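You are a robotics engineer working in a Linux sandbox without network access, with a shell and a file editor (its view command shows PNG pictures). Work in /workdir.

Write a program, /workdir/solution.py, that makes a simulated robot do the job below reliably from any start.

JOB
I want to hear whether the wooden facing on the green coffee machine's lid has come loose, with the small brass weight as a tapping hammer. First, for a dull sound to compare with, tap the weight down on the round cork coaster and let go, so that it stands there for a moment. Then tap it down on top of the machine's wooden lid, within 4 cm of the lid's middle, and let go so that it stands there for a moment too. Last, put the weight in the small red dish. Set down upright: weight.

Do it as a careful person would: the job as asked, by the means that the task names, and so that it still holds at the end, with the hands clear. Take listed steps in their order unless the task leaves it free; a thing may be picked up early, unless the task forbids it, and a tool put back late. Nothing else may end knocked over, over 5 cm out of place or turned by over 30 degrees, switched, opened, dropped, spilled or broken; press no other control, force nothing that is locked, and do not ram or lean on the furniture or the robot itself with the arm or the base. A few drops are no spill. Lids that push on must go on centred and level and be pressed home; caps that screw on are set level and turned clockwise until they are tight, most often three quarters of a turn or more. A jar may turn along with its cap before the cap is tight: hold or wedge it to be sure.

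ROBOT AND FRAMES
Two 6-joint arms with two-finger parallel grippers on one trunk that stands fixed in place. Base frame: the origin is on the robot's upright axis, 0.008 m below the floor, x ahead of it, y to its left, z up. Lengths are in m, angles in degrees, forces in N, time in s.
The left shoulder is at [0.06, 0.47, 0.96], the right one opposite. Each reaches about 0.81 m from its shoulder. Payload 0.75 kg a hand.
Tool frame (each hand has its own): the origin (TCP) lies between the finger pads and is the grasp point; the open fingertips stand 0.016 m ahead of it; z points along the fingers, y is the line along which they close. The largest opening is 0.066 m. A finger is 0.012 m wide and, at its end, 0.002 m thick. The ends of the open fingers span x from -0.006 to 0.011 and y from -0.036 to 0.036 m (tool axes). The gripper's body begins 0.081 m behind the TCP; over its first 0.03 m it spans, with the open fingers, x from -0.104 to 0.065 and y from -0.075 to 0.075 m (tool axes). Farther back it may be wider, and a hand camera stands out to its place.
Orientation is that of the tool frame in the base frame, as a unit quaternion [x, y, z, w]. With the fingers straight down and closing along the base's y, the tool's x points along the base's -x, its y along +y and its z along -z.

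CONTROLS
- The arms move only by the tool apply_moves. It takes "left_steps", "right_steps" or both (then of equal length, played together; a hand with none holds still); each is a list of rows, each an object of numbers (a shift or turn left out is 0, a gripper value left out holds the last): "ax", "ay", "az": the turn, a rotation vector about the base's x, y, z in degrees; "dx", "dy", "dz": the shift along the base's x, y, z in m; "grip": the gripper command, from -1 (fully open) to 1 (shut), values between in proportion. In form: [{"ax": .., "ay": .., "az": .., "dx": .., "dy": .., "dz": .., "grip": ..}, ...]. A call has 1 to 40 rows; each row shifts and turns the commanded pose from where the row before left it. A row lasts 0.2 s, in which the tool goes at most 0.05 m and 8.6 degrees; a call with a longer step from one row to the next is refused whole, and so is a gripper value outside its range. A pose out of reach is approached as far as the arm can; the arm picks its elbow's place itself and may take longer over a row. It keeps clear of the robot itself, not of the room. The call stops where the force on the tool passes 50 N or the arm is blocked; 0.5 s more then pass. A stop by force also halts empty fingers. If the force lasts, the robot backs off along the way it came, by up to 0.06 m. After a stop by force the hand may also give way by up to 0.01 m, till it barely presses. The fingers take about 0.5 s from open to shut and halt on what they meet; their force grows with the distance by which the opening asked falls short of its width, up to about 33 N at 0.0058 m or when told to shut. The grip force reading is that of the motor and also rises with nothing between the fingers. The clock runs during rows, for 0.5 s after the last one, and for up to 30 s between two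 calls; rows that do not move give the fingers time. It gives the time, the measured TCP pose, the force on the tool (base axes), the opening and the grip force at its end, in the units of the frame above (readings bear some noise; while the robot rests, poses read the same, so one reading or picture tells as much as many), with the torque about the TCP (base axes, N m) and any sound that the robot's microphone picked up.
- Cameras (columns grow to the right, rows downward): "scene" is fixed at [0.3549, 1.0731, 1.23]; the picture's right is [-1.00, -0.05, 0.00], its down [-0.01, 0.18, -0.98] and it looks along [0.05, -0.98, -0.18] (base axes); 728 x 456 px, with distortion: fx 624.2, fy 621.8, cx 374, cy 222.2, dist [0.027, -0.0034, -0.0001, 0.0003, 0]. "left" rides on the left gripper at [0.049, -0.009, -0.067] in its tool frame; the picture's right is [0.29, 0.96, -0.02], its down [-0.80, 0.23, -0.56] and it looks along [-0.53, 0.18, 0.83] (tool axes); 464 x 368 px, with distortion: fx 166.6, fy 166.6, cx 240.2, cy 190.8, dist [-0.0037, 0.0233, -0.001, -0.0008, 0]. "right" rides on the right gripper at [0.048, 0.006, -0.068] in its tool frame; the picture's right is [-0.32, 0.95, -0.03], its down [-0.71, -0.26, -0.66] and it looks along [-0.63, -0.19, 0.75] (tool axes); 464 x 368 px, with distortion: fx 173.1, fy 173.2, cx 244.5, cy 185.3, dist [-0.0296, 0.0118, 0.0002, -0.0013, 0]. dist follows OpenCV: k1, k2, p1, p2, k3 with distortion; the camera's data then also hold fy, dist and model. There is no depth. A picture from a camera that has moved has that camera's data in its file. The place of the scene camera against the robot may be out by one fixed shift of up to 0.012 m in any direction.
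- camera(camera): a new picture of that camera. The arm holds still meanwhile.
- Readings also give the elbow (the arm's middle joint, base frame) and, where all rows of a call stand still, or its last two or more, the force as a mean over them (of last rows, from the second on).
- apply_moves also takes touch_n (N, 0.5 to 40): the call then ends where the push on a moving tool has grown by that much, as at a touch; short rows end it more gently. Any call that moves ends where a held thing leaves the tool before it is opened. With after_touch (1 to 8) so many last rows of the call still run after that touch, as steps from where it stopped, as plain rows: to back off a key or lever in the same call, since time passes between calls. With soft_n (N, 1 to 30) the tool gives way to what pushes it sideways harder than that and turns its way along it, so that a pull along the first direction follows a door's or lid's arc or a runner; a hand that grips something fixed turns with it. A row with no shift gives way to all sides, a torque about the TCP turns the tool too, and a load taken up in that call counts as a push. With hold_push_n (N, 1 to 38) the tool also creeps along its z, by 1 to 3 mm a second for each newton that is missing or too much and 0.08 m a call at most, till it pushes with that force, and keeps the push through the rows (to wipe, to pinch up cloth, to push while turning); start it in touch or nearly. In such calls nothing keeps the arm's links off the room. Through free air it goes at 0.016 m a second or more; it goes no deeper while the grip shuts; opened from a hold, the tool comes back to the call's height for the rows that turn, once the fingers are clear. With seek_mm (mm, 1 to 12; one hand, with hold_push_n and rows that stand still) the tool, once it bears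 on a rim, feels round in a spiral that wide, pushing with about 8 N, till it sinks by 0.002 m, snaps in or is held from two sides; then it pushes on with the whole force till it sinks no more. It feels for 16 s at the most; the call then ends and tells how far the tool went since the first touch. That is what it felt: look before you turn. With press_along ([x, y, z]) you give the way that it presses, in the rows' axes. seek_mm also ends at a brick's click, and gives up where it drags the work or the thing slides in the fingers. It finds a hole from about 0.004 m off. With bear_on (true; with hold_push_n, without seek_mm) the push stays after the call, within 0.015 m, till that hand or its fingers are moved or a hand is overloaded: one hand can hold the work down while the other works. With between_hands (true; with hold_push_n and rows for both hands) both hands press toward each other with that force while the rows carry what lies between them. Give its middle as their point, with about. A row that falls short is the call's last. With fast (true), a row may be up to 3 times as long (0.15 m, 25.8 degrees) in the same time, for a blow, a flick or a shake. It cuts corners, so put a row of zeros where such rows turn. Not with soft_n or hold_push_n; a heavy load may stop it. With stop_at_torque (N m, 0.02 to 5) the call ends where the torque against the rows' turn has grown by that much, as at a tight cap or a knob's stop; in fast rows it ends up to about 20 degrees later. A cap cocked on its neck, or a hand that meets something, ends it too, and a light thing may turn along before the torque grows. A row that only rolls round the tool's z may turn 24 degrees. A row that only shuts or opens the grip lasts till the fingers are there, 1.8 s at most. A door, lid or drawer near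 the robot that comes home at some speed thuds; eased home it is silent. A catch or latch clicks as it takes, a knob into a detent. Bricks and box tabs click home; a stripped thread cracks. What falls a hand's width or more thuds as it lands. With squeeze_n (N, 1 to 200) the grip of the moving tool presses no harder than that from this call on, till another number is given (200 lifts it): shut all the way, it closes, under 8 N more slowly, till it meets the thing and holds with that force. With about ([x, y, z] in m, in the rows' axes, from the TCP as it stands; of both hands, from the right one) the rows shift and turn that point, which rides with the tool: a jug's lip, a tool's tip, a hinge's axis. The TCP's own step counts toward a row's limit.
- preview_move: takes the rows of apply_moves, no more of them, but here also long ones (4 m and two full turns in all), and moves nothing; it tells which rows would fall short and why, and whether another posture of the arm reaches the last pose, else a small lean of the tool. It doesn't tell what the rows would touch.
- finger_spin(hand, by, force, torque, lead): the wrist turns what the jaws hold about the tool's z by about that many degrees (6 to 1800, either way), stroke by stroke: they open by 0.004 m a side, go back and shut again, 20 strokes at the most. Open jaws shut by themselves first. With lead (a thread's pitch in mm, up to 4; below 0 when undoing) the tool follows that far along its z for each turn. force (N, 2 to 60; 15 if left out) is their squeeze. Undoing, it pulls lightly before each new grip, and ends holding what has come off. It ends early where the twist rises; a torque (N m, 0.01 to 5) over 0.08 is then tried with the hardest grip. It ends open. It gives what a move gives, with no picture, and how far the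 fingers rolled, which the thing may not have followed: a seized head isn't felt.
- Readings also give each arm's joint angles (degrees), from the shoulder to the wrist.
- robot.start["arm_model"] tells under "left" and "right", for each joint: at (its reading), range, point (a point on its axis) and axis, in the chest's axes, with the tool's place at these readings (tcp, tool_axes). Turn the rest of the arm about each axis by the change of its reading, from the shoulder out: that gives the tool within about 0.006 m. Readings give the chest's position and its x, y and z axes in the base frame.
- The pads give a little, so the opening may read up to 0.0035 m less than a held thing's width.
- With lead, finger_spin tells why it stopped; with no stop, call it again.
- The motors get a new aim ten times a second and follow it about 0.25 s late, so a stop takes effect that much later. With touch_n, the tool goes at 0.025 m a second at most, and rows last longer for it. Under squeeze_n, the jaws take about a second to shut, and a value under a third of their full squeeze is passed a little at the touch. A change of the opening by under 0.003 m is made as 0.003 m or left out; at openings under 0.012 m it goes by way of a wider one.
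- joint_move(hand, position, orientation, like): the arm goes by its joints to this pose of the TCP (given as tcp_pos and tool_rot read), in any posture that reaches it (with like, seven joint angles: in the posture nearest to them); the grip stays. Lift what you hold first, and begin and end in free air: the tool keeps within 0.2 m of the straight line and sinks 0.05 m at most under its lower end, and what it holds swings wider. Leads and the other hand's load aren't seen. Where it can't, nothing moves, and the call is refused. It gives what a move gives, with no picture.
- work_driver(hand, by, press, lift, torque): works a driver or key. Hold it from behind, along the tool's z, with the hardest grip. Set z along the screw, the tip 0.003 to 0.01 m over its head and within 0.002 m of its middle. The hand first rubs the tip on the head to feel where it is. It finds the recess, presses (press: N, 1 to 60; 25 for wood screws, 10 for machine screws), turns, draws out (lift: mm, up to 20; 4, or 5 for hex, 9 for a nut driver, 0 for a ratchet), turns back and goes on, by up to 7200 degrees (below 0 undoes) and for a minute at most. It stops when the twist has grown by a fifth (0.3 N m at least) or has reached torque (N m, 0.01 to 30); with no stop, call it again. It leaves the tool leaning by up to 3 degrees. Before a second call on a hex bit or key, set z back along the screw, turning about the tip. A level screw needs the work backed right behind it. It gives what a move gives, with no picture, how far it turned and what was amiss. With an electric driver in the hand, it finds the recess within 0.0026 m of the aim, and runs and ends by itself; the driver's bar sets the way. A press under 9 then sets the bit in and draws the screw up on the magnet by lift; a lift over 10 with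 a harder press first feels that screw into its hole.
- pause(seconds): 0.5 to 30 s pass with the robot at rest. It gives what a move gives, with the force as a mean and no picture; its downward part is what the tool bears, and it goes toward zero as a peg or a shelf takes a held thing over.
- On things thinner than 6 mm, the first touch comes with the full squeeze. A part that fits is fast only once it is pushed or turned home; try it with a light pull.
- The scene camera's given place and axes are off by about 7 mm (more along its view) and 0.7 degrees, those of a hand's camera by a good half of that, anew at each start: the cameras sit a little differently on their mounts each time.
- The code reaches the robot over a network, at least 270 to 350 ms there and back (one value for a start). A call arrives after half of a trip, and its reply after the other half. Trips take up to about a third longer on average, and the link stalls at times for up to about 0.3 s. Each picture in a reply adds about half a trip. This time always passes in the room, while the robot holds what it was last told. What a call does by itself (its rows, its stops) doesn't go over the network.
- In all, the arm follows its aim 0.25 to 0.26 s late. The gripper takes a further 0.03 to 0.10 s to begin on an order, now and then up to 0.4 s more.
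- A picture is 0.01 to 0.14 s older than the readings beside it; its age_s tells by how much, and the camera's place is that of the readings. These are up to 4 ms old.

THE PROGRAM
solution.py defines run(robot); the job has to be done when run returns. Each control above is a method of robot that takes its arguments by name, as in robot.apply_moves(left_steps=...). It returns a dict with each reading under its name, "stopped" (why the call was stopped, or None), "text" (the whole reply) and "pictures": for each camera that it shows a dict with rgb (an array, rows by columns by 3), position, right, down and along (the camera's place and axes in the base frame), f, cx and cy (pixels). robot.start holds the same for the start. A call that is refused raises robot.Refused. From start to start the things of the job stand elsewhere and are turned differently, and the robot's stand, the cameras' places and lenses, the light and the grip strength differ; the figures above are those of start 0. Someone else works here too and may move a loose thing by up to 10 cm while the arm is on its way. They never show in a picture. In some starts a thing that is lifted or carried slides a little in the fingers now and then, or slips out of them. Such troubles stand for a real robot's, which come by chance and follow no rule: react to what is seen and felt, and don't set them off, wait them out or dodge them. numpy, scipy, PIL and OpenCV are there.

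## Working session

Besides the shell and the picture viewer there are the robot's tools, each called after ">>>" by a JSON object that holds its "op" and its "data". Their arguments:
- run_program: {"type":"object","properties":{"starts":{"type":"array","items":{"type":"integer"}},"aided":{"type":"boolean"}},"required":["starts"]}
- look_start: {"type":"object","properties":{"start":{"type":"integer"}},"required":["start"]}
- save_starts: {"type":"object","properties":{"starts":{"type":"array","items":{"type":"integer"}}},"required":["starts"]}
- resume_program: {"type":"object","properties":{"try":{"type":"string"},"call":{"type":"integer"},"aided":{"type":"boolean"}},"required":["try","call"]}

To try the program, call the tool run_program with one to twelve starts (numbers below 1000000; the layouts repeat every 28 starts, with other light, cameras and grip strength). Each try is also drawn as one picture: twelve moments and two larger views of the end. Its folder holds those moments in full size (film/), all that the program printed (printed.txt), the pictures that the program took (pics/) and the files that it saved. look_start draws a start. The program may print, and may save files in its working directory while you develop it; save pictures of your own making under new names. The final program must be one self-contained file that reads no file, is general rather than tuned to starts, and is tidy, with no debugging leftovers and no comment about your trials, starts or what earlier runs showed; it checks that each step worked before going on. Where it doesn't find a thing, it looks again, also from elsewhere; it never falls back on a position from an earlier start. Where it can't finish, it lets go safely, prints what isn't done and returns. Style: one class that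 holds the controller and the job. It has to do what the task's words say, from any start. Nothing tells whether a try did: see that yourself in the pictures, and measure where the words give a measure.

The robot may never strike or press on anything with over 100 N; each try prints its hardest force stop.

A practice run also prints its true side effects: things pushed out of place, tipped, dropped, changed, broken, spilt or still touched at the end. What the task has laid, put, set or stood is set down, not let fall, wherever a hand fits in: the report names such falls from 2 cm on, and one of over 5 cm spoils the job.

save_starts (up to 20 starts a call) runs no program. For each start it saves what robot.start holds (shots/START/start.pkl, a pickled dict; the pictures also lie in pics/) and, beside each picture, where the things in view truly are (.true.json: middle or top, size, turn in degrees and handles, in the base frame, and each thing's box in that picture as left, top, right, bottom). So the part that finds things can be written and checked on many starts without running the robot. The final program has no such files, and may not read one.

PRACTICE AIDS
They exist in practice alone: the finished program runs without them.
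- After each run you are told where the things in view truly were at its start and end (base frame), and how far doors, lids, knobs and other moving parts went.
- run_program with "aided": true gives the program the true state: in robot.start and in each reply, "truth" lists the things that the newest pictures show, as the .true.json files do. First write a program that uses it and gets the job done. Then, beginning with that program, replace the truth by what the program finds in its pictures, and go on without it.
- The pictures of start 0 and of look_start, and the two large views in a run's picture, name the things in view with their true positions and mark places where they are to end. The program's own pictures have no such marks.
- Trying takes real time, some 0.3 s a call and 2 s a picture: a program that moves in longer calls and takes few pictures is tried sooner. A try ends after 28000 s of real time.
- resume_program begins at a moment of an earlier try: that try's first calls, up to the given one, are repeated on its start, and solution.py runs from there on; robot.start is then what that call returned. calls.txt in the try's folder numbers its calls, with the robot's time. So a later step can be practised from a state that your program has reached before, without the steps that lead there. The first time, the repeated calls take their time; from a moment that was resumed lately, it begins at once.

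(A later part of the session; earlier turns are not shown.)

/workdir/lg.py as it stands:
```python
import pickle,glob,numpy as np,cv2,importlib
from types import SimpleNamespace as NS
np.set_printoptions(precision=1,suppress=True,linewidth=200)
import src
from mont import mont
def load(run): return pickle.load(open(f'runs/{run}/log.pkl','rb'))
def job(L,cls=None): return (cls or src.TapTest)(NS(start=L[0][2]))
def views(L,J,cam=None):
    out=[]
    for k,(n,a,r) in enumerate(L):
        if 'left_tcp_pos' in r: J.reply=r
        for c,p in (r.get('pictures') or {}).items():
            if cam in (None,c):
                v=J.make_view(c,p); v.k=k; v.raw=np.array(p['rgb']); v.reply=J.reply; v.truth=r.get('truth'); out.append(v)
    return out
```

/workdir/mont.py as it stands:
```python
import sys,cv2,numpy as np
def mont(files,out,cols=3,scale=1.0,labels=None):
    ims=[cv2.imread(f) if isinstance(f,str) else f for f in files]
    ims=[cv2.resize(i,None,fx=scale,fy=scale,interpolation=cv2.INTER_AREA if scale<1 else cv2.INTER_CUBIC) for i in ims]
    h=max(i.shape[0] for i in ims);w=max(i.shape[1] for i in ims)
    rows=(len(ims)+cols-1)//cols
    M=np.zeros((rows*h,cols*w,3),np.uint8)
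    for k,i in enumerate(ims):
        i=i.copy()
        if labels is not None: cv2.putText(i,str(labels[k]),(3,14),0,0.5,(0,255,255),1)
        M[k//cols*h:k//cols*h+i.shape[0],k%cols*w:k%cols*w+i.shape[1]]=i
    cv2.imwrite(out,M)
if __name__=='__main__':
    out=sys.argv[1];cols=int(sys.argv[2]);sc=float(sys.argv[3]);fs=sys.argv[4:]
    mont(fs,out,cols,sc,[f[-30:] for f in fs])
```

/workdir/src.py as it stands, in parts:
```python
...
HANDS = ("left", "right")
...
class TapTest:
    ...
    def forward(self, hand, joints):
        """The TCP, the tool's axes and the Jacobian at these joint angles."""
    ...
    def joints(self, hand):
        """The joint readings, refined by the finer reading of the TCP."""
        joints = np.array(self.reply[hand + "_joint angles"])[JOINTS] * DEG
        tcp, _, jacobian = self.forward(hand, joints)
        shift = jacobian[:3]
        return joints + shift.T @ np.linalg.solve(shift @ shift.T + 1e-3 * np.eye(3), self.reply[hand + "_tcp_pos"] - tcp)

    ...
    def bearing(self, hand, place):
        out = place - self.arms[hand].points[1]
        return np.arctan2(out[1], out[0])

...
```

```bash
cd /workdir && sed -n '/#59 PLAN/,/#104 /p' runs/008_start1/notes.txt | cut -c1-200 | tail -22; echo; tail -8 runs/008_start5/notes.txt | cut -c1-260; cat > t5.py <<'EOF'
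from lg import *
import sys
L=load(sys.argv[1]);h=sys.argv[2]
for k in range(int(sys.argv[3]),int(sys.argv[4])+1):
    n,a,r=L[k]
    if h+'_tcp_pos' not in r: continue
    T={t['name']:t for t in r.get('truth',[])};w=T.get('hundred gram weight',{});m=T.get('coffee machine',{})
    print(k,n,len(a.get(h+'_steps',[])),r['time_s'],r[h+'_tcp_pos'],r[h+'_joint angles'],r[h+'_wrist_force'],r[h+'_width'],w.get('centre'),w.get('tilt'),m.get('centre'))
EOF
python3 t5.py 008_start1 right 75 101;  python3 t5.py 008_start1 right 143 150
```

```text
#122 down [0.  0.9 0.6] F [4.6, 5.1, 4.5] 0.0214 ([0.506, -0.074, 1.036], 1.021, 1)
#123 down [-0.5 -0.3  0.7] F [1.6, 3.7, 3.7] 0.0214 ([0.505, -0.075, 1.036], 1.021, 1)
#124 down [-0.5 -0.3  0.8] F [6.5, 8.0, 8.6] 0.0214 ([0.505, -0.075, 1.036], 1.021, 1)
#130 right d:0.99 (n26 s0 r0.2 e-0.1) l:0.97 (n38 s1 r0.1 e0.5) w:0.85 <st0.93 ly0.91> (n34 s0 r0.2 e-0.2)  | d[-1.  -3.1 -0.6] l[ 0.1 -2.6 -1.3] w[-0.7 -1.2 -1.3]
#130 PLAN dish right cost 0.9 [26.  0. 26.] lid weight [388.  124.9 793.4] t 224.4 k 0.992 ([0.505, -0.075, 1.036], 1.021, 0)
#134 right d:0.99 (n24 s0 r0.2 e-0.1) l:1.00 (n39 s1 r0.2 e0.4) w:0.85 <st0.95 ly0.93> (n32 s0 r0.1 e-0.3)  | d[-1.1 -3.1 -0.6] l[ 0.1 -2.6 -1.3] w[-0.7 -1.3 -1.3]
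#136 right d:0.99 (n23 s0 r0.2 e-0.2) l:0.90 (n33 s2 r0.2 e0.5) w:0.85 <st0.94 ly0.92> (n34 s0 r0.2 e-0.3)  | d[-1.1 -3.1 -0.6] l[-0.  -2.6 -1.2] w[-0.7 -1.3 -1.3]
#138 right d:0.99 (n22 s0 r0.2 e-0.2) l:0.89 (n31 s2 r0.3 e0.5) w:0.85 <st0.93 ly0.88> (n35 s1 r0.2 e-0.3)  | d[-1.1 -3.  -0.6] l[-0.2 -2.5 -1.2] w[-0.8 -1.3 -1.1]
#140 right d:0.99 (n22 s0 r0.1 e-0.1) l:0.85 (n23 s2 r0.3 e0.5) w:0.84 <st0.93 ly0.88> (n37 s1 r0.4 e-0.3)  | d[-1.1 -3.1 -0.5] l[-0.3 -2.6 -1. ] w[-0.9 -1.3 -1. ]
#141 pinch [  0.2  -0.1 -11.8] F [2.6, 3.0, 6.6] 0.066 ([0.505, -0.075, 1.036], 1.021, 0)
#142 pinch [0.5 0.9 1.1] F [3.2, 2.8, 6.5] 0.066 ([0.505, -0.075, 1.036], 1.021, 0)
#143 right d:0.99 (n21 s0 r0.1 e-0.2) l:0.91 w:0.87 <st0.94 ly0.88> (n38 s1 r0.5 e-0.3)  | d[-1.1 -3.  -0.5] w[-0.8 -1.3 -1.1]
#145 apply_moves t=251.4 !! ['heard: thud', 'stopped in row 8 (right hand): the held thing left the tool; the commanded pose is now the measured one']
#146 apply_moves t=252.9 !! ['right hand out of reach, approached as far as the arm can: row 3 (row 3: the arm is stretched; short by 0.016 m and 0.0 degrees)']
#153 right c:1.00 (n36 s0 r0.1 e0.0) d:0.92 (n22 s1 r0.2 e-0.4) l:0.57 w:0.22 <st0.47 ly0.51>  | c[-0.3 -1.2 -1. ] d[-1.1 -3.  -0.4]
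#157 right c:1.00 (n31 s0 r0.0 e-0.1) d:0.92 (n36 s1 r0.2 e-0.3) l:0.86 (n33 s2 r0.3 e0.1) w:0.20 <st0.33 ly0.35>  | c[-0.2 -1.1 -1. ] d[-1.1 -2.8 -0.4] l[-0.1 -2.5 -1. ]
#161 right c:1.00 (n31 s0 r0.1 e0.0) d:0.90 (n36 s1 r0.2 e-0.4) l:0.98 (n25 s3 r0.3 e0.3) w:0.19  | c[-0.3 -1.2 -1. ] d[-1.1 -3.  -0.4] l[-0.5 -2.4 -1. ]
#165 right c:1.00 (n29 s0 r0.0 e-0.1) l:0.74 (n34 s1 r0.1 e0.2) w:0.26 <st0.58 ly0.57>  | c[-0.3 -1.2 -1. ] l[-0.5 -2.4 -0.9]
#171 left c:1.00 (n36 s0 r0.1 e-0.0) d:1.00 (n36 s0 r0.1 e0.1) l:1.00 (n38 s0 r0.3 e-0.1) w:0.19  | c[-0.3 -1.1 -1.2] d[-1.2 -2.9 -0.6] l[-0.4 -2.2 -1.2]
#175 left c:1.00 (n36 s1 r0.1 e-0.1) d:0.98 (n36 s0 r0.1 e0.2) l:0.98 (n13 s0 r0.1 e-0.1) w:0.18  | c[-0.5 -0.9 -1.3] d[-1.3 -2.7 -0.6] l[-0.5 -2.  -1.2]
#179 left c:1.00 (n36 s0 r0.1 e0.0) d:1.00 (n27 s0 r0.1 e0.2) w:0.30  | c[-0.5 -0.9 -1.2] d[-1.4 -2.6 -0.6]
#183 left c:1.00 (n26 s0 r0.1 e-0.1) d:0.99 (n36 s0 r0.1 e0.1) l:0.66 (n27 s0 r0.2 e0.1)  | c[-0.7 -0.9 -1.3] d[-1.6 -2.7 -0.6] l[-0.6 -1.9 -1.1]

#0 scene c:1.00 (Mn36 s1 r0.1 e-0.2) d:0.95 (Mn33 s0 r0.1 e0.0) w:0.63 (Mn32 s1 r0.1 e-0.3)  | c[-7.1 10.1  2.3] d[-5.5  9.2  2.3] w[-6.   9.6  2.3]
#13 right c:0.98 (n36 s0 r0.1 e-0.1) d:0.92 (n29 s0 r0.1 e-0.2) l:0.74 (Mn30 s0 r0.3 e0.1) w:0.74 (n26 s1 r0.2 e-0.4)  | c[-0.1  3.3 -0.5] d[ 0.4  4.7 -0.5] l[ 6.8  0.9 -1.3] w[ 0.5  4.2 -0.5]
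#13 right c:1.00 (n18 s0 r0.1 e0.0) d:0.98 (n36 s1 r0.3 e-0.1) l:0.83 (n31 s4 r0.2 e0.2) w:0.82 (n28 s1 r0.1 e-0.4)  | c[ 1.6  1.8 -1.3] d[ 1.8  3.3 -1.3] l[ 5.  -1.2 -0.1] w[ 2.2  2.8 -1.3]
#25 left c:0.91 (n36 s2 r0.1 e-0.3) d:0.98 (n36 s1 r0.1 e0.0) l:1.00 (n37 s1 r0.2 e0.2) w:0.51 (n24 s1 r0.1 e-0.5)  | c[ 1.3 -0.3 -5.3] d[ 0.9  1.2 -5.3] l[ 5.5 -2.1 -3.4] w[ 1.6  0.6 -5.2]
#25 left c:0.99 (n36 s1 r0.1 e-0.1) l:1.00 (n37 s1 r0.2 e0.2) w:0.72 (n28 s2 r0.2 e-0.4)  | c[ 1.6 -1.8 -4.7] l[ 5.9 -4.1 -3.8] w[ 2.2 -1.5 -4.6]
#25 PLAN coaster left cost 0.3 [18.  0. 18.] counter weight [406.6 -54.8 776.9] t 44.3 k 0.996 ([0.416, 0.065, 0.791], 0.776, 0)
#28 left c:0.99 (n18 s1 r0.1 e-0.0) w:0.96 <st0.89 ly0.85> (n29 s1 r0.3 e-0.3)  | c[-0.  -3.3 -2.8] w[ 0.5 -3.7 -2.8]
#30 left c:0.33 w:0.89 <st0.84 ly0.87> (Mn22 s1 r0.4 e-0.3)  | w[ 1.7 -3.5 -3.5]
75 apply_moves 4 132.7 [0.2797, -0.0141, 0.8124] [64.2, 29.6, 0.0, 101.3, 0.3, 25.8, 0.7] [-2.5, -4.9, 4.5] 0.0214 [0.281, -0.014, 0.809] 1 [0.568, -0.049, 0.901]
76 apply_moves 8 135.1 [0.2744, -0.0271, 0.8764] [64.1, 20.4, 0.0, 101.8, 0.4, 34.9, -0.8] [6.8, 16.9, -6.8] 0.0214 [0.275, -0.027, 0.873] 1 [0.568, -0.049, 0.901]
77 apply_moves 8 137.6 [0.2761, -0.0302, 1.018] [63.8, 11.1, 0.0, 86.7, 0.0, 59.6, -0.9] [-0.7, 0.7, -10.3] 0.0214 [0.277, -0.029, 1.014] 1 [0.568, -0.049, 0.901]
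78 apply_moves 11 140.7 [0.4143, -0.0425, 1.0332] [49.6, 50.4, 0.0, 14.6, 2.3, 110.9, 0.6] [-28.1, 5.7, 4.5] 0.0211 [0.414, -0.042, 1.029] 20 [0.568, -0.049, 0.901]
81 apply_moves 40 144.6 [0.4062, -0.1298, 1.0231] [44.4, 46.9, 0.0, 25.2, 0.2, 125.4, 0.3] [24.9, 23.8, 7.2] 0.0214 [0.406, -0.131, 1.018] 41 [0.578, -0.07, 0.901]
82 apply_moves 3 145.7 [0.4058, -0.1306, 1.0234] [44.4, 46.9, 0.0, 25.3, 0.2, 125.6, 0.3] [-0.1, -0.8, -9.2] 0.0214 [0.405, -0.132, 1.019] 41 [0.578, -0.07, 0.901]
83 joint_move 0 146.8 [0.406, -0.1305, 1.0188] [44.4, 47.5, 0.0, 25.2, 0.2, 125.8, 0.3] [-3.8, -3.0, 0.9] 0.0214 [0.405, -0.132, 1.014] 42 [0.578, -0.07, 0.901]
84 apply_moves 5 148.3 [0.3967, -0.1401, 1.0315] [44.4, 43.5, 0.0, 30.4, 0.1, 125.6, 1.5] [25.7, 26.0, 9.2] 0.0214 [0.396, -0.141, 1.027] 43 [0.578, -0.07, 0.901]
85 apply_moves 3 149.3 [0.3959, -0.1408, 1.0333] [44.4, 43.2, 0.0, 30.7, 0.1, 125.6, 1.6] [25.8, 25.0, 8.3] 0.0214 [0.395, -0.142, 1.028] 43 [0.578, -0.07, 0.901]
86 pause 0 150.7 [0.3959, -0.1408, 1.0333] [44.4, 43.1, 0.0, 30.7, 0.1, 125.6, 1.6] [25.5, 24.3, 8.5] 0.0214 [0.395, -0.142, 1.028] 43 [0.578, -0.07, 0.901]
88 joint_move 0 152.5 [0.3956, -0.1412, 1.028] [44.4, 43.6, 0.0, 31.2, 0.1, 125.6, 1.6] [-14.5, -12.6, -5.3] 0.0214 [0.395, -0.142, 1.023] 44 [0.578, -0.07, 0.901]
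89 apply_moves 9 154.1 [0.3922, -0.1448, 1.0293] [44.4, 42.3, 0.0, 33.4, 0.1, 125.4, 1.6] [24.4, 23.3, 7.2] 0.0214 [0.391, -0.146, 1.024] 45 [0.578, -0.07, 0.901]
90 apply_moves 3 155.1 [0.3919, -0.1451, 1.0311] [44.4, 42.1, 0.0, 33.4, 0.1, 125.4, 1.6] [23.5, 22.6, 6.0] 0.0214 [0.391, -0.146, 1.026] 45 [0.578, -0.07, 0.901]
91 pause 0 156.4 [0.3919, -0.1451, 1.0311] [44.4, 42.1, 0.0, 33.4, 0.1, 125.4, 1.6] [23.8, 23.2, 7.0] 0.0214 [0.391, -0.146, 1.026] 45 [0.578, -0.07, 0.901]
93 joint_move 0 158.3 [0.3921, -0.1453, 1.0283] [44.4, 42.5, 0.0, 33.4, 0.0, 125.6, 1.6] [0.9, 1.1, 4.6] 0.0214 [0.391, -0.146, 1.024] 45 [0.578, -0.07, 0.901]
94 apply_moves 11 161.5 [0.2613, -0.0171, 1.0432] [66.0, 11.6, 0.0, 81.3, 0.1, 64.3, 0.3] [9.7, 19.4, 5.1] 0.0214 [0.262, -0.015, 1.039] 2 [0.578, -0.07, 0.901]
95 pause 0 162.9 [0.2604, -0.017, 1.0433] [66.1, 11.4, 0.0, 81.5, 0.0, 64.0, 0.5] [10.1, 19.8, 4.5] 0.0214 [0.262, -0.015, 1.039] 2 [0.578, -0.07, 0.901]
97 apply_moves 12 167.0 [0.3237, -0.235, 1.0474] [41.6, -4.5, 0.0, 97.9, 0.1, 81.5, 0.3] [11.9, 11.8, 2.9] 0.0214 [0.324, -0.234, 1.041] 20 [0.578, -0.07, 0.901]
98 apply_moves 5 168.9 [0.3248, -0.2404, 1.0113] [41.0, -4.1, 0.0, 104.3, -0.1, 74.8, 0.0] [-0.2, 1.9, 6.1] 0.0214 [0.325, -0.24, 1.005] 20 [0.578, -0.07, 0.901]
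99 pause 0 170.2 [0.3248, -0.2404, 1.0113] [41.0, -4.1, 0.0, 104.3, -0.1, 74.8, 0.0] [-0.1, 1.5, 6.2] 0.0214 [0.325, -0.24, 1.005] 20 [0.578, -0.07, 0.901]
101 apply_moves 9 173.6 [0.3229, -0.2418, 1.1569] [41.0, -2.5, 0.0, 74.4, -0.1, 103.3, 0.4] [-11.1, -9.8, -14.3] 0.0214 [0.323, -0.241, 1.151] 20 [0.578, -0.07, 0.901]
144 apply_moves 4 248.6 [0.5033, -0.0772, 1.0404] [41.6, 31.6, 0.0, 51.6, 0.0, 71.0, 0.8] [-5.8, -5.0, 1.6] 0.0214 [0.506, -0.076, 1.036] 0 [0.578, -0.07, 0.901]
145 apply_moves 8 251.4 [0.492, -0.088, 1.1036] [41.4, 31.8, 0.0, 38.6, 0.1, 84.4, 0.7] [15.1, 13.6, 11.0] 0.0 [0.523, -0.092, 0.82] 0 [0.578, -0.07, 0.901]
146 apply_moves 3 252.9 [0.4895, -0.0902, 1.1415] [41.4, 38.8, 0.0, 17.9, 0.1, 97.1, 0.7] [-13.5, -11.6, -9.0] 0.0 [0.523, -0.092, 0.82] 0 [0.578, -0.07, 0.901]
147 joint_move 0 254.2 [0.4901, -0.0894, 1.1366] [41.4, 40.7, 0.0, 15.2, 0.1, 98.8, 0.7] [0.3, 0.0, 3.8] 0.0 [0.523, -0.092, 0.82] 0 [0.578, -0.07, 0.901]
148 apply_moves 11 257.4 [0.4599, -0.1163, 1.0402] [41.5, 47.0, 0.0, 19.7, 0.0, 113.8, 1.4] [3.4, 2.8, 5.7] 0.0 [0.523, -0.092, 0.82] 0 [0.578, -0.07, 0.901]
149 apply_moves 4 260.3 [0.4602, -0.1161, 1.0374] [41.5, 47.5, 0.0, 19.3, 0.1, 114.0, 1.4] [10.6, 9.6, 6.3] 0.0656 [0.523, -0.092, 0.82] 0 [0.578, -0.07, 0.901]
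150 apply_moves 4 262.1 [0.4469, -0.1276, 1.0548] [41.5, 41.5, 0.0, 27.2, 0.1, 113.1, 1.5] [24.7, 21.3, 9.5] 0.0656 [0.523, -0.092, 0.82] 0 [0.578, -0.07, 0.901]
```

View /workdir/runs/008_start1/film.png

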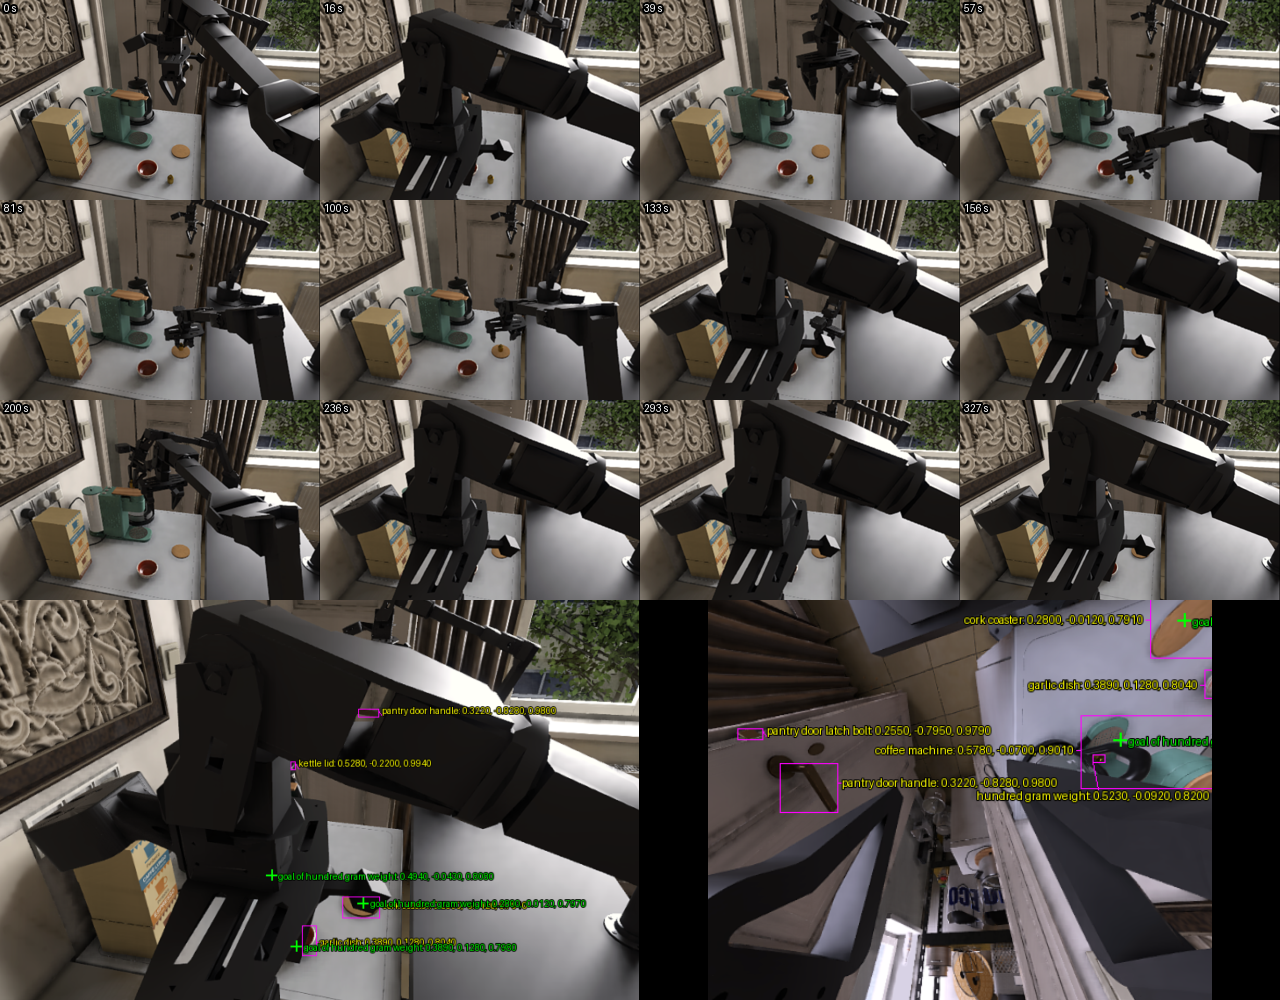

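```bash
cd /workdir && python3 - <<'EOF'
import pickle,cv2
from mont import mont
ims=[]
for run,ks in [('008_start1',[153,179,183]),('008_start5',[28,30]),('008_start2',[75])]:
    ims+=[cv2.imdecode(j,1) for k,j in pickle.load(open(f'runs/{run}/drawn.pkl','rb')) if k in ks]
mont(ims,'tmp/a.png',3,.65)
EOF
sed -n '/#58 PLAN/,/#77 PLAN/p' runs/008_start2/notes.txt | cut -c1-220; python3 t5.py 008_start2 right 91 97; python3 t5.py 008_start4 left 38 41
```

```text
#58 PLAN lid right cost 3.6 [32.  0. 32.] coaster weight [ 544.6  -46.6 1018.9] t 97.3 k 1.004 ([0.29, -0.096, 0.806], 0.79, 0)
#63 right c:0.98 (n34 s3 r0.2 e-0.2) d:0.61 (n34 s1 r0.4 e-0.3) l:0.46 w:0.74 <st0.89 ly0.88> (n33 s0 r0.2 e-0.2)  | c[-1.  -7.  -0.3] d[-1.2 -7.4 -0.3] w[-0.8 -6.6  0.5]
#65 right c:0.99 (n31 s0 r0.2 e-0.2) d:0.45 (n23 s0 r0.3 e-0.2) l:0.30 w:0.81 <st0.89 ly0.85> (n35 s0 r0.3 e-0.2)  | c[-1.  -6.9 -0.5] d[-1.3 -7.3 -0.4] w[-0.8 -6.4  0.5]
#67 right c:0.99 (n31 s0 r0.2 e-0.2) d:0.54 (n22 s1 r0.2 e0.2) l:0.20 w:0.83 <st0.90 ly0.87> (n37 s0 r0.5 e-0.2)  | c[-0.7 -6.6 -0.6] d[-1.2 -6.9 -0.6] w[-0.5 -6.2  0.3]
#69 right c:0.98 (n29 s18 r0.3 e-0.2) d:0.37 l:0.17 w:0.82 <st0.81 ly0.83> (n37 s1 r0.4 e-0.2)  | c[-0.4 -6.4 -0.7] w[-0.1 -6.   0.3]
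#70 pinch [-1.  -3.1 -4.4] F [-5.3, -8.9, 6.3] 0.066 ([0.29, -0.096, 0.806], 0.79, 0)
#71 pinch [-2.5 -3.8 -0.8] F [0.3, 4.0, 6.2] 0.066 ([0.29, -0.096, 0.806], 0.79, 0)
#72 pinch [0.6 0.5 2.5] F [6.4, 12.3, -4.0] 0.066 ([0.29, -0.096, 0.806], 0.79, 0)
#73 pinch [0.1 0.8 2.3] F [6.7, 10.9, -7.9] 0.066 ([0.29, -0.096, 0.806], 0.79, 0)
#74 pinch [-0.9  1.6  1.1] F [9.2, 11.3, -9.6] 0.066 ([0.29, -0.096, 0.806], 0.79, 0)
#75 right c:0.95 (n27 s68 r0.8 e-0.3) (Mn27 s0 r0.2 e-0.1) d:0.33 w:0.81 <st0.83 ly0.83> (n41 s79 r0.6 e-0.4) (Mn41 s0 r0.3 e0.1)  | c[-5.8 -0.8 -0.7] w[-5.5 -1.5  0.3]
#77 PLAN lid right cost 4.3 [34.  0. 34.] coaster weight [ 547.4  -43.5 1018.6] t 135.0 k 1.002 ([0.29, -0.096, 0.806], 0.79, 0)
91 apply_moves 4 155.8 [0.2932, -0.1009, 0.8158] [57.7, 18.4, 0.0, 126.3, 2.7, 1.1, 2.1] [6.4, 8.5, 0.6] 0.0216 [0.293, -0.098, 0.806] 1 [0.619, -0.046, 0.899]
92 apply_moves 9 158.5 [0.2787, -0.1183, 0.8835] [58.4, 4.7, 0.0, 128.2, -2.4, 13.5, 6.1] [7.3, 12.3, -9.0] 0.0216 [0.272, -0.107, 0.875] 3 [0.619, -0.046, 0.899]
93 apply_moves 11 161.6 [0.2654, -0.1171, 1.0765] [59.9, -11.1, 0.0, 105.2, -0.2, 53.0, 8.7] [1.9, 0.6, -10.5] 0.0216 [0.268, -0.108, 1.068] 2 [0.619, -0.046, 0.899]
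94 apply_moves 15 165.6 [0.5144, -0.0621, 1.0799] [41.9, 46.1, 0.0, 17.1, 0.1, 91.5, 7.6] [-7.0, -5.0, -1.6] 0.0216 [0.514, -0.055, 1.07] 8 [0.619, -0.046, 0.899]
96 apply_moves 5 168.1 [0.5328, -0.0552, 1.0802] [41.2, 40.0, 0.0, 31.0, 0.1, 76.7, 7.3] [28.5, 26.4, 12.1] 0.0216 [0.533, -0.046, 1.072] 2 [0.619, -0.046, 0.899]
38 apply_moves 4 65.8 [0.2997, -0.016, 0.8118] [63.8, 35.0, 0.0, 90.8, -0.1, 31.2, -8.3] [-6.7, 15.6, 1.9] 0.0215 [0.307, -0.006, 0.805] 0 [0.615, 0.028, 0.903]
39 apply_moves 8 68.3 [0.2977, -0.008, 0.8716] [63.6, 27.6, 0.0, 90.9, -0.1, 38.4, -8.3] [0.0, -0.2, 0.6] 0.0 [0.304, -0.003, 0.805] 0 [0.615, 0.028, 0.903]
40 apply_moves 3 69.8 [0.296, -0.0068, 0.9011] [63.6, 25.4, 0.0, 87.8, 0.1, 45.2, -8.3] [-1.1, 1.1, -8.9] 0.0 [0.304, -0.003, 0.805] 0 [0.615, 0.028, 0.903]
41 joint_move 0 70.8 [0.2953, -0.0063, 0.8977] [63.6, 25.8, 0.0, 87.8, 0.3, 45.2, -8.5] [-1.1, 2.2, 2.7] 0.0 [0.304, -0.003, 0.805] 0 [0.615, 0.028, 0.903]
```

View /workdir/tmp/a.png

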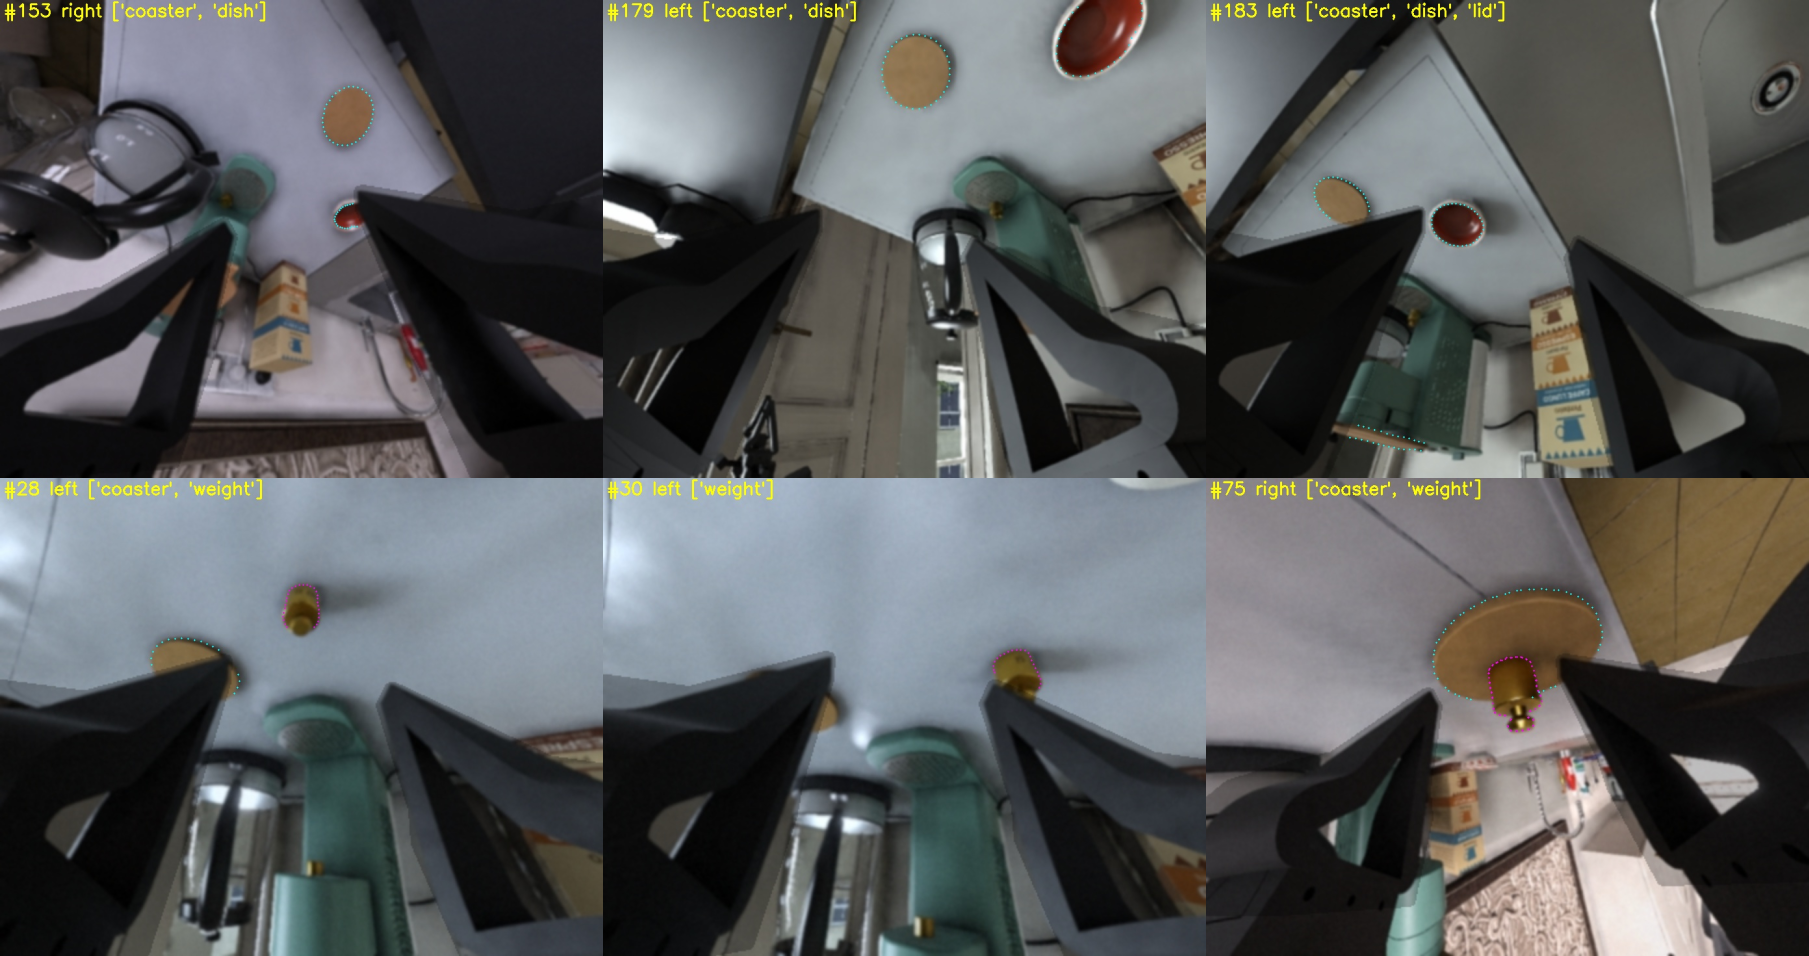

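```bash
cd /workdir && cat > t6.py <<'EOF'
from lg import *
from src import *
import sys
for f in sorted(glob.glob(f'runs/{sys.argv[1]}*/log.pkl')):
    run=f.split('/')[1];L=load(run);J=job(L)
    for h in HANDS:
        seq=[]
        for k,(n,a,r) in enumerate(L+[L[0]]):
            if h+'_tcp_pos' not in r: continue
            J.reply=r;w=[t for t in r.get('truth',[]) if t['name']=='hundred gram weight']
            if .015<r[h+'_width']<.025:
                if w:
                    q=J.joints(h);t,R,_=J.forward(h,q);b=J.bearing(h,t);d=np.array(w[0]['centre'])-t
                    seq.append((k,round(1e3*(d@[-np.sin(b),np.cos(b),0]))))
            elif seq: print(run,h[0],seq[0][0],' '.join(str(x) for _,x in seq));seq=[]
EOF
python3 t6.py 008; python3 t5.py 008_start2 right 66 90 | cut -c1-140
```

```text
008_start1 l 38 1 1 0 1 1 1 1 1 1 1 1 1 1 1
008_start1 r 75 -1 0 0 1 -1 0 0 0 0 0 0 0 0 0 0 0 -1 1 0 0 1 1 1 1 1 -1 -1 0 -1 0 0 0 -1 -1 -1 -1 -1 -1 0 0 0
008_start1 r 144 -1
008_start2 l 38 9 6 5 6 7 6 7 7 7 7 7 8 7
008_start2 l 167 8 6 4 5 5 6 8 7 7 8 7 7 8 8 8 8 8
008_start2 r 91 2 12 2 6 7 7 7 7 7 7 7 8 7 8 8 8 7 8
008_start2 r 130 7 6 4 11 12 13 13 14 14 14 15 14 14 14
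008_start3 l 150 -3 -2 -2 -2 -2 -2 -2 -2 -2 -2 -2 -3 -2
008_start3 r 38 -3 -2 0 -1 -2 -3 -3 -4 -3 -4 -4 -4 -4 -4 -4
008_start3 r 72 -7 -4 0 0 0 0 -1 -1 -1 -1 0 -1 -1 -1 -1 -1 -2 -1 -1
008_start3 r 112 -1 1 2 -4 -5 -6 -6 -6 -6 -7 -6 -6 -6 -6 -6 -6 -6
008_start4 l 38 11
008_start4 l 60 12 10 8 10 10 9 10 9 10 11 10 10 10
008_start4 l 94 16 14 8 7 8 9 8 9 9 8 8 9 8 8 8 8 9 9 9
008_start4 l 136 9 7 6 13 14 15 16 15 16 15 13 12 11 10 11 11
008_start4 l 171 11 8 6 5 7 9 9 9 9 9 9 9 9 10 10
008_start6 l 37 -7 -6 -5 -6 -6 -6 -7 -7 -6 -6 -7 -7
008_start6 l 150 -7 -6 -5 -5 -5 -7 -7 -7 -7 -7 -7 -7 -7 -8 -7 -7 -7
008_start6 r 74 8 7 1 3 4 4 4 4 4 4 3 5 4 4 4 4 5 3
008_start6 r 112 4 4 3 6 6 6 7 7 7 7 7 7 7 7 8 7
66 apply_moves 5 118.8 [0.2938, -0.1136, 0.8435] [56.6, 12.7, 0.0, 126.3, 1.7, 9.1, 3.9] [-7.7, -10.4, 4.5] 0.066 [0.29, -0.096, 0.806] 0 [0
68 apply_moves 5 121.5 [0.2954, -0.1063, 0.8258] [57.1, 16.4, 0.0, 125.4, -0.5, 6.3, 4.2] [-5.9, -11.3, 4.4] 0.066 [0.29, -0.096, 0.806] 0 [
70 apply_moves 4 124.0 [0.299, -0.1035, 0.8196] [57.0, 17.9, 0.0, 124.7, -2.9, 5.1, 8.8] [-5.3, -8.9, 6.3] 0.066 [0.29, -0.096, 0.806] 0 [0.
71 apply_moves 4 125.7 [0.3007, -0.1027, 0.816] [56.6, 18.7, 0.0, 124.6, 3.7, 4.4, 4.3] [0.3, 4.0, 6.2] 0.066 [0.29, -0.096, 0.806] 0 [0.619
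72 apply_moves 4 127.5 [0.2974, -0.1068, 0.8127] [56.8, 18.7, 0.0, 125.1, 0.4, 4.7, 4.9] [6.4, 12.3, -4.0] 0.066 [0.29, -0.096, 0.806] 0 [0.
73 apply_moves 3 128.9 [0.2979, -0.1072, 0.8129] [56.7, 18.6, 0.0, 125.3, 1.4, 4.4, 3.2] [6.7, 10.9, -7.9] 0.066 [0.29, -0.096, 0.806] 0 [0.
74 apply_moves 3 130.4 [0.299, -0.1081, 0.8141] [56.6, 18.4, 0.0, 125.4, -0.7, 4.3, 4.5] [9.2, 11.3, -9.6] 0.066 [0.29, -0.096, 0.806] 0 [0.
76 apply_moves 6 133.4 [0.2904, -0.1179, 0.855] [56.7, 10.2, 0.0, 127.2, 0.5, 10.6, 6.1] [7.8, 11.6, -8.5] 0.066 [0.29, -0.096, 0.806] 0 [0.
77 apply_moves 4 135.0 [0.2902, -0.1178, 0.855] [56.7, 10.2, 0.0, 127.2, 0.5, 10.6, 6.1] [7.2, 11.4, -7.3] 0.066 [0.29, -0.096, 0.806] 0 [0.
78 apply_moves 5 137.0 [0.2843, -0.1206, 0.8969] [57.2, 3.5, 0.0, 125.4, 0.6, 19.8, 5.6] [-0.8, -1.0, -11.1] 0.066 [0.29, -0.096, 0.806] 0 [
79 apply_moves 4 138.7 [0.276, -0.1205, 0.9059] [58.3, 1.0, 0.0, 127.9, 0.0, 16.8, 5.9] [9.1, 13.0, -3.0] 0.066 [0.29, -0.096, 0.806] 0 [0.6
81 apply_moves 6 141.7 [0.2886, -0.1183, 0.8687] [56.8, 7.5, 0.0, 128.7, 1.6, 9.1, 4.2] [1.2, 3.0, 7.5] 0.066 [0.29, -0.096, 0.806] 0 [0.619
83 apply_moves 5 144.4 [0.2933, -0.118, 0.8432] [56.4, 12.1, 0.0, 128.4, 1.6, 6.0, 1.9] [-8.7, -9.6, 3.4] 0.066 [0.29, -0.096, 0.806] 0 [0.6
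85 apply_moves 5 147.4 [0.2925, -0.107, 0.8256] [57.4, 16.0, 0.0, 127.1, -3.4, 3.2, 7.0] [-7.2, -9.7, 3.3] 0.066 [0.29, -0.096, 0.806] 0 [0.
87 apply_moves 4 150.1 [0.2909, -0.0999, 0.8192] [58.0, 17.8, 0.0, 126.2, 1.9, 2.2, 6.4] [-6.7, -9.6, 6.3] 0.066 [0.29, -0.096, 0.806] 0 [0.
88 apply_moves 3 151.6 [0.2898, -0.0979, 0.8156] [58.3, 18.5, 0.0, 126.2, 2.7, 1.1, 3.9] [-0.7, -1.8, 5.0] 0.066 [0.29, -0.096, 0.806] 0 [0.
89 apply_moves 3 153.0 [0.2922, -0.0992, 0.8156] [57.9, 18.5, 0.0, 126.2, 2.6, 1.1, 2.3] [4.2, 8.6, -6.5] 0.066 [0.29, -0.096, 0.806] 0 [0.6
```

```bash
cd /workdir && cat > t7.py <<'EOF'
from lg import *
import sys
for f in sorted(glob.glob(f'runs/{sys.argv[1]}*/log.pkl')):
    run=f.split('/')[1];L=load(run)
    for h in src.HANDS:
        Q=np.array([r[h+'_joint angles'] for n,a,r in L if h+'_steps' in a])
        out=[]
        for a,b in ((-40,-10),(-10,0),(0,10),(10,20),(20,40),(40,130)):
            m=(Q[:,5]>a)&(Q[:,5]<=b);out.append('%3d:%4.1f'%(m.sum(),np.abs(Q[m,4]).max()) if m.any() else ' '*8)
        print(run,h[0],*out,'max q3',Q[:,3].max())
EOF
python3 t7.py '00[78]'
cat > solution.py <<'EOF'
def run(robot):
    def show(r):
        print(r["time_s"], r["right_tcp_pos"], r["right_joint angles"], [t["centre"] for t in r["truth"] if "weight" in t["name"]])
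    show(robot.start)
    for k in range(10): show(robot.pause(seconds=0.5+0.037*k))
EOF
```

```text
007_start0 l                    12: 1.6  20: 1.4  44: 0.7  29: 0.5 max q3 111.6
007_start0 r                     3: 1.3  14: 1.2   4: 0.7  37: 0.3 max q3 115.4
007_start4 l                    14: 1.7   1: 0.6  45: 0.5  60: 0.4 max q3 115.4
007_start4 r                                                5: 0.1 max q3 89.8
007_start7 l                     5: 1.3  15: 1.7  74: 0.7  46: 0.2 max q3 116.8
007_start7 r                                      21: 0.6  11: 0.3 max q3 112.5
008_start1 l                                      15: 0.7  31: 0.3 max q3 121.5
008_start1 r                                       9: 0.4  61: 2.3 max q3 104.6
008_start2 l                              3: 0.4  13: 0.4  45: 0.3 max q3 118.3
008_start2 r                    14: 3.7  20: 2.4   1: 1.7  40: 0.4 max q3 128.7
008_start3 l                                       4: 0.4  27: 0.3 max q3 108.7
008_start3 r                     6: 3.6  15: 5.6  18: 0.7  50: 0.4 max q3 122.8
008_start4 l                    14: 3.5   2: 2.8  43: 0.7  68: 0.7 max q3 115.8
008_start4 r                                                7: 0.2 max q3 90.2
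008_start5 l                                               14: 0.3 max q3 90.1
008_start5 r                                                7: 0.1 max q3 90.1
008_start6 l                                      26: 0.7  33: 0.4 max q3 122.2
008_start6 r                     7: 3.1   7: 2.6  13: 0.8  38: 0.3 max q3 129.5
```

>>> {"op": "resume_program", "data": {"try": "008_start2", "call": 92, "aided": true}}

```text
start 2: the program ran to its end; ended at 174 s after 10 calls; force stops 0; side effects: weight is still touched; picture: runs/009_start2/film.png
truly, at the start (base frame, m): hundred gram weight middle [0.3, 0.116, 0.8], turned -163.0 degrees; cork coaster middle [0.288, -0.093, 0.788], turned 79.0 degrees; coffee machine middle [0.619, -0.046, 0.899], turned -97.0 degrees; garlic dish middle [0.538, 0.11, 0.801], turned 143.0 degrees; pantry door latch bolt middle [0.299, -0.798, 0.978], slid to -0.0 (shut 0.0, open 0.012); capsule lid middle [0.554, -0.039, 1.016], turned to -0.0 degrees (shut 0.0, open 85.0); pantry door handle middle [0.366, -0.831, 0.979], turned to -0.0 degrees (shut 0.0, open 38.0); kettle lid middle [0.578, -0.219, 0.993], turned to -0.0 degrees (shut 0.0, open 82.0); dishwasher programme dial middle [0.232, 0.166, 0.729], turned to 0.0 degrees (shut 0.0, open 120.0)
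truly, at the end (base frame, m): hundred gram weight middle [0.272, -0.107, 0.875], turned -175.0 degrees; cork coaster middle [0.29, -0.095, 0.788], turned 80.0 degrees; coffee machine middle [0.619, -0.046, 0.899], turned -97.0 degrees; garlic dish middle [0.538, 0.11, 0.801], turned 143.0 degrees; kettle switch middle [0.511, -0.146, 0.82], turned to 0.0 degrees (shut 0.0, open 14.0); dishwasher start button middle [0.239, 0.119, 0.731], slid to -0.0 (shut 0.0, open 0.003); dishwasher programme dial middle [0.232, 0.166, 0.729], turned to 0.0 degrees (shut 0.0, open 120.0); glass kettle middle [0.557, -0.196, 0.899], turned 133.0 degrees; capsule lid middle [0.554, -0.039, 1.016], turned to -0.0 degrees (shut 0.0, open 85.0); kettle base middle [0.58, -0.221, 0.795], turned 133.0 degrees; kettle lid middle [0.578, -0.219, 0.993], turned to -0.0 degrees (shut 0.0, open 82.0); coffee machine lungo button middle [0.655, -0.079, 1.016], slid to -0.0 (shut 0.0, open 0.003); coffee machine espresso button middle [0.658, -0.051, 1.016], slid to -0.0 (shut 0.0, open 0.003); coffee machine power button middle [0.662, -0.022, 1.016], slid to -0.0 (shut 0.0, open 0.003); dishwasher door middle [0.264, -0.04, 0.441], turned to 0.0 degrees (shut 0.0, open 88.0)
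truly, parts that move: pantry door latch bolt slides from 0 (shut) to 12 (open) mm: -0 at the start, -0 to -0 on the way, -0 at the end; capsule lid turns from 0 (shut) to 85 (open) degrees: -0 at the start, -0 to -0 on the way, -0 at the end; pantry door handle turns from 0 (shut) to 38 (open) degrees: -0 at the start, -0 to -0 on the way, -0 at the end; kettle lid turns from 0 (shut) to 82 (open) degrees: -0 at the start, -0 to -0 on the way, -0 at the end; dishwasher programme dial turns from 0 (shut) to 120 (open) degrees: 0 at the start, 0 to 0 on the way, 0 at the end; kettle switch turns from 0 (shut) to 14 (open) degrees: 0 at the start, 0 to 0 on the way, 0 at the end; coffee machine lungo button slides from 0 (shut) to 3 (open) mm: -0 at the start, -0 to -0 on the way, -0 at the end; coffee machine espresso button slides from 0 (shut) to 3 (open) mm: -0 at the start, -0 to -0 on the way, -0 at the end
158.5 [0.2788, -0.1183, 0.8834] [58.4, 4.7, 0.0, 128.2, -2.4, 13.5, 6.1] [[0.272, -0.107, 0.875]]
159.9 [0.2788, -0.1184, 0.8833] [58.4, 4.7, 0.0, 128.2, -2.4, 13.5, 6.1] [[0.272, -0.107, 0.875]]
161.2 [0.2788, -0.1184, 0.8833] [58.4, 4.7, 0.0, 128.2, -2.4, 13.5, 6.1] [[0.272, -0.107, 0.875]]
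162.7 [0.2788, -0.1184, 0.8833] [58.4, 4.7, 0.0, 128.2, -2.4, 13.5, 6.1] [[0.272, -0.107, 0.875]]
164.1 [0.2788, -0.1184, 0.8833] [58.4, 4.7, 0.0, 128.2, -2.4, 13.5, 6.1] [[0.272, -0.107, 0.875]]
165.6 [0.2788, -0.1184, 0.8833] [58.4, 4.7, 0.0, 128.2, -2.4, 13.5, 6.1] [[0.272, -0.107, 0.875]]
167.1 [0.2788, -0.1184, 0.8833] [58.4, 4.7, 0.0, 128.2, -2.4, 13.5, 6.1] [[0.272, -0.107, 0.875]]
168.7 [0.2788, -0.1184, 0.8833] [58.4, 4.7, 0.0, 128.2, -2.4, 13.5, 6.1] [[0.272, -0.107, 0.875]]
170.3 [0.2788, -0.1184, 0.8833] [58.4, 4.7, 0.0, 128.2, -2.4, 13.5, 6.1] [[0.272, -0.107, 0.875]]
172.0 [0.2788, -0.1184, 0.8833] [58.4, 4.7, 0.0, 128.2, -2.4, 13.5, 6.1] [[0.272, -0.107, 0.875]]
173.6 [0.2788, -0.1184, 0.8833] [58.4, 4.7, 0.0, 128.2, -2.4, 13.5, 6.1] [[0.272, -0.107, 0.875]]
```

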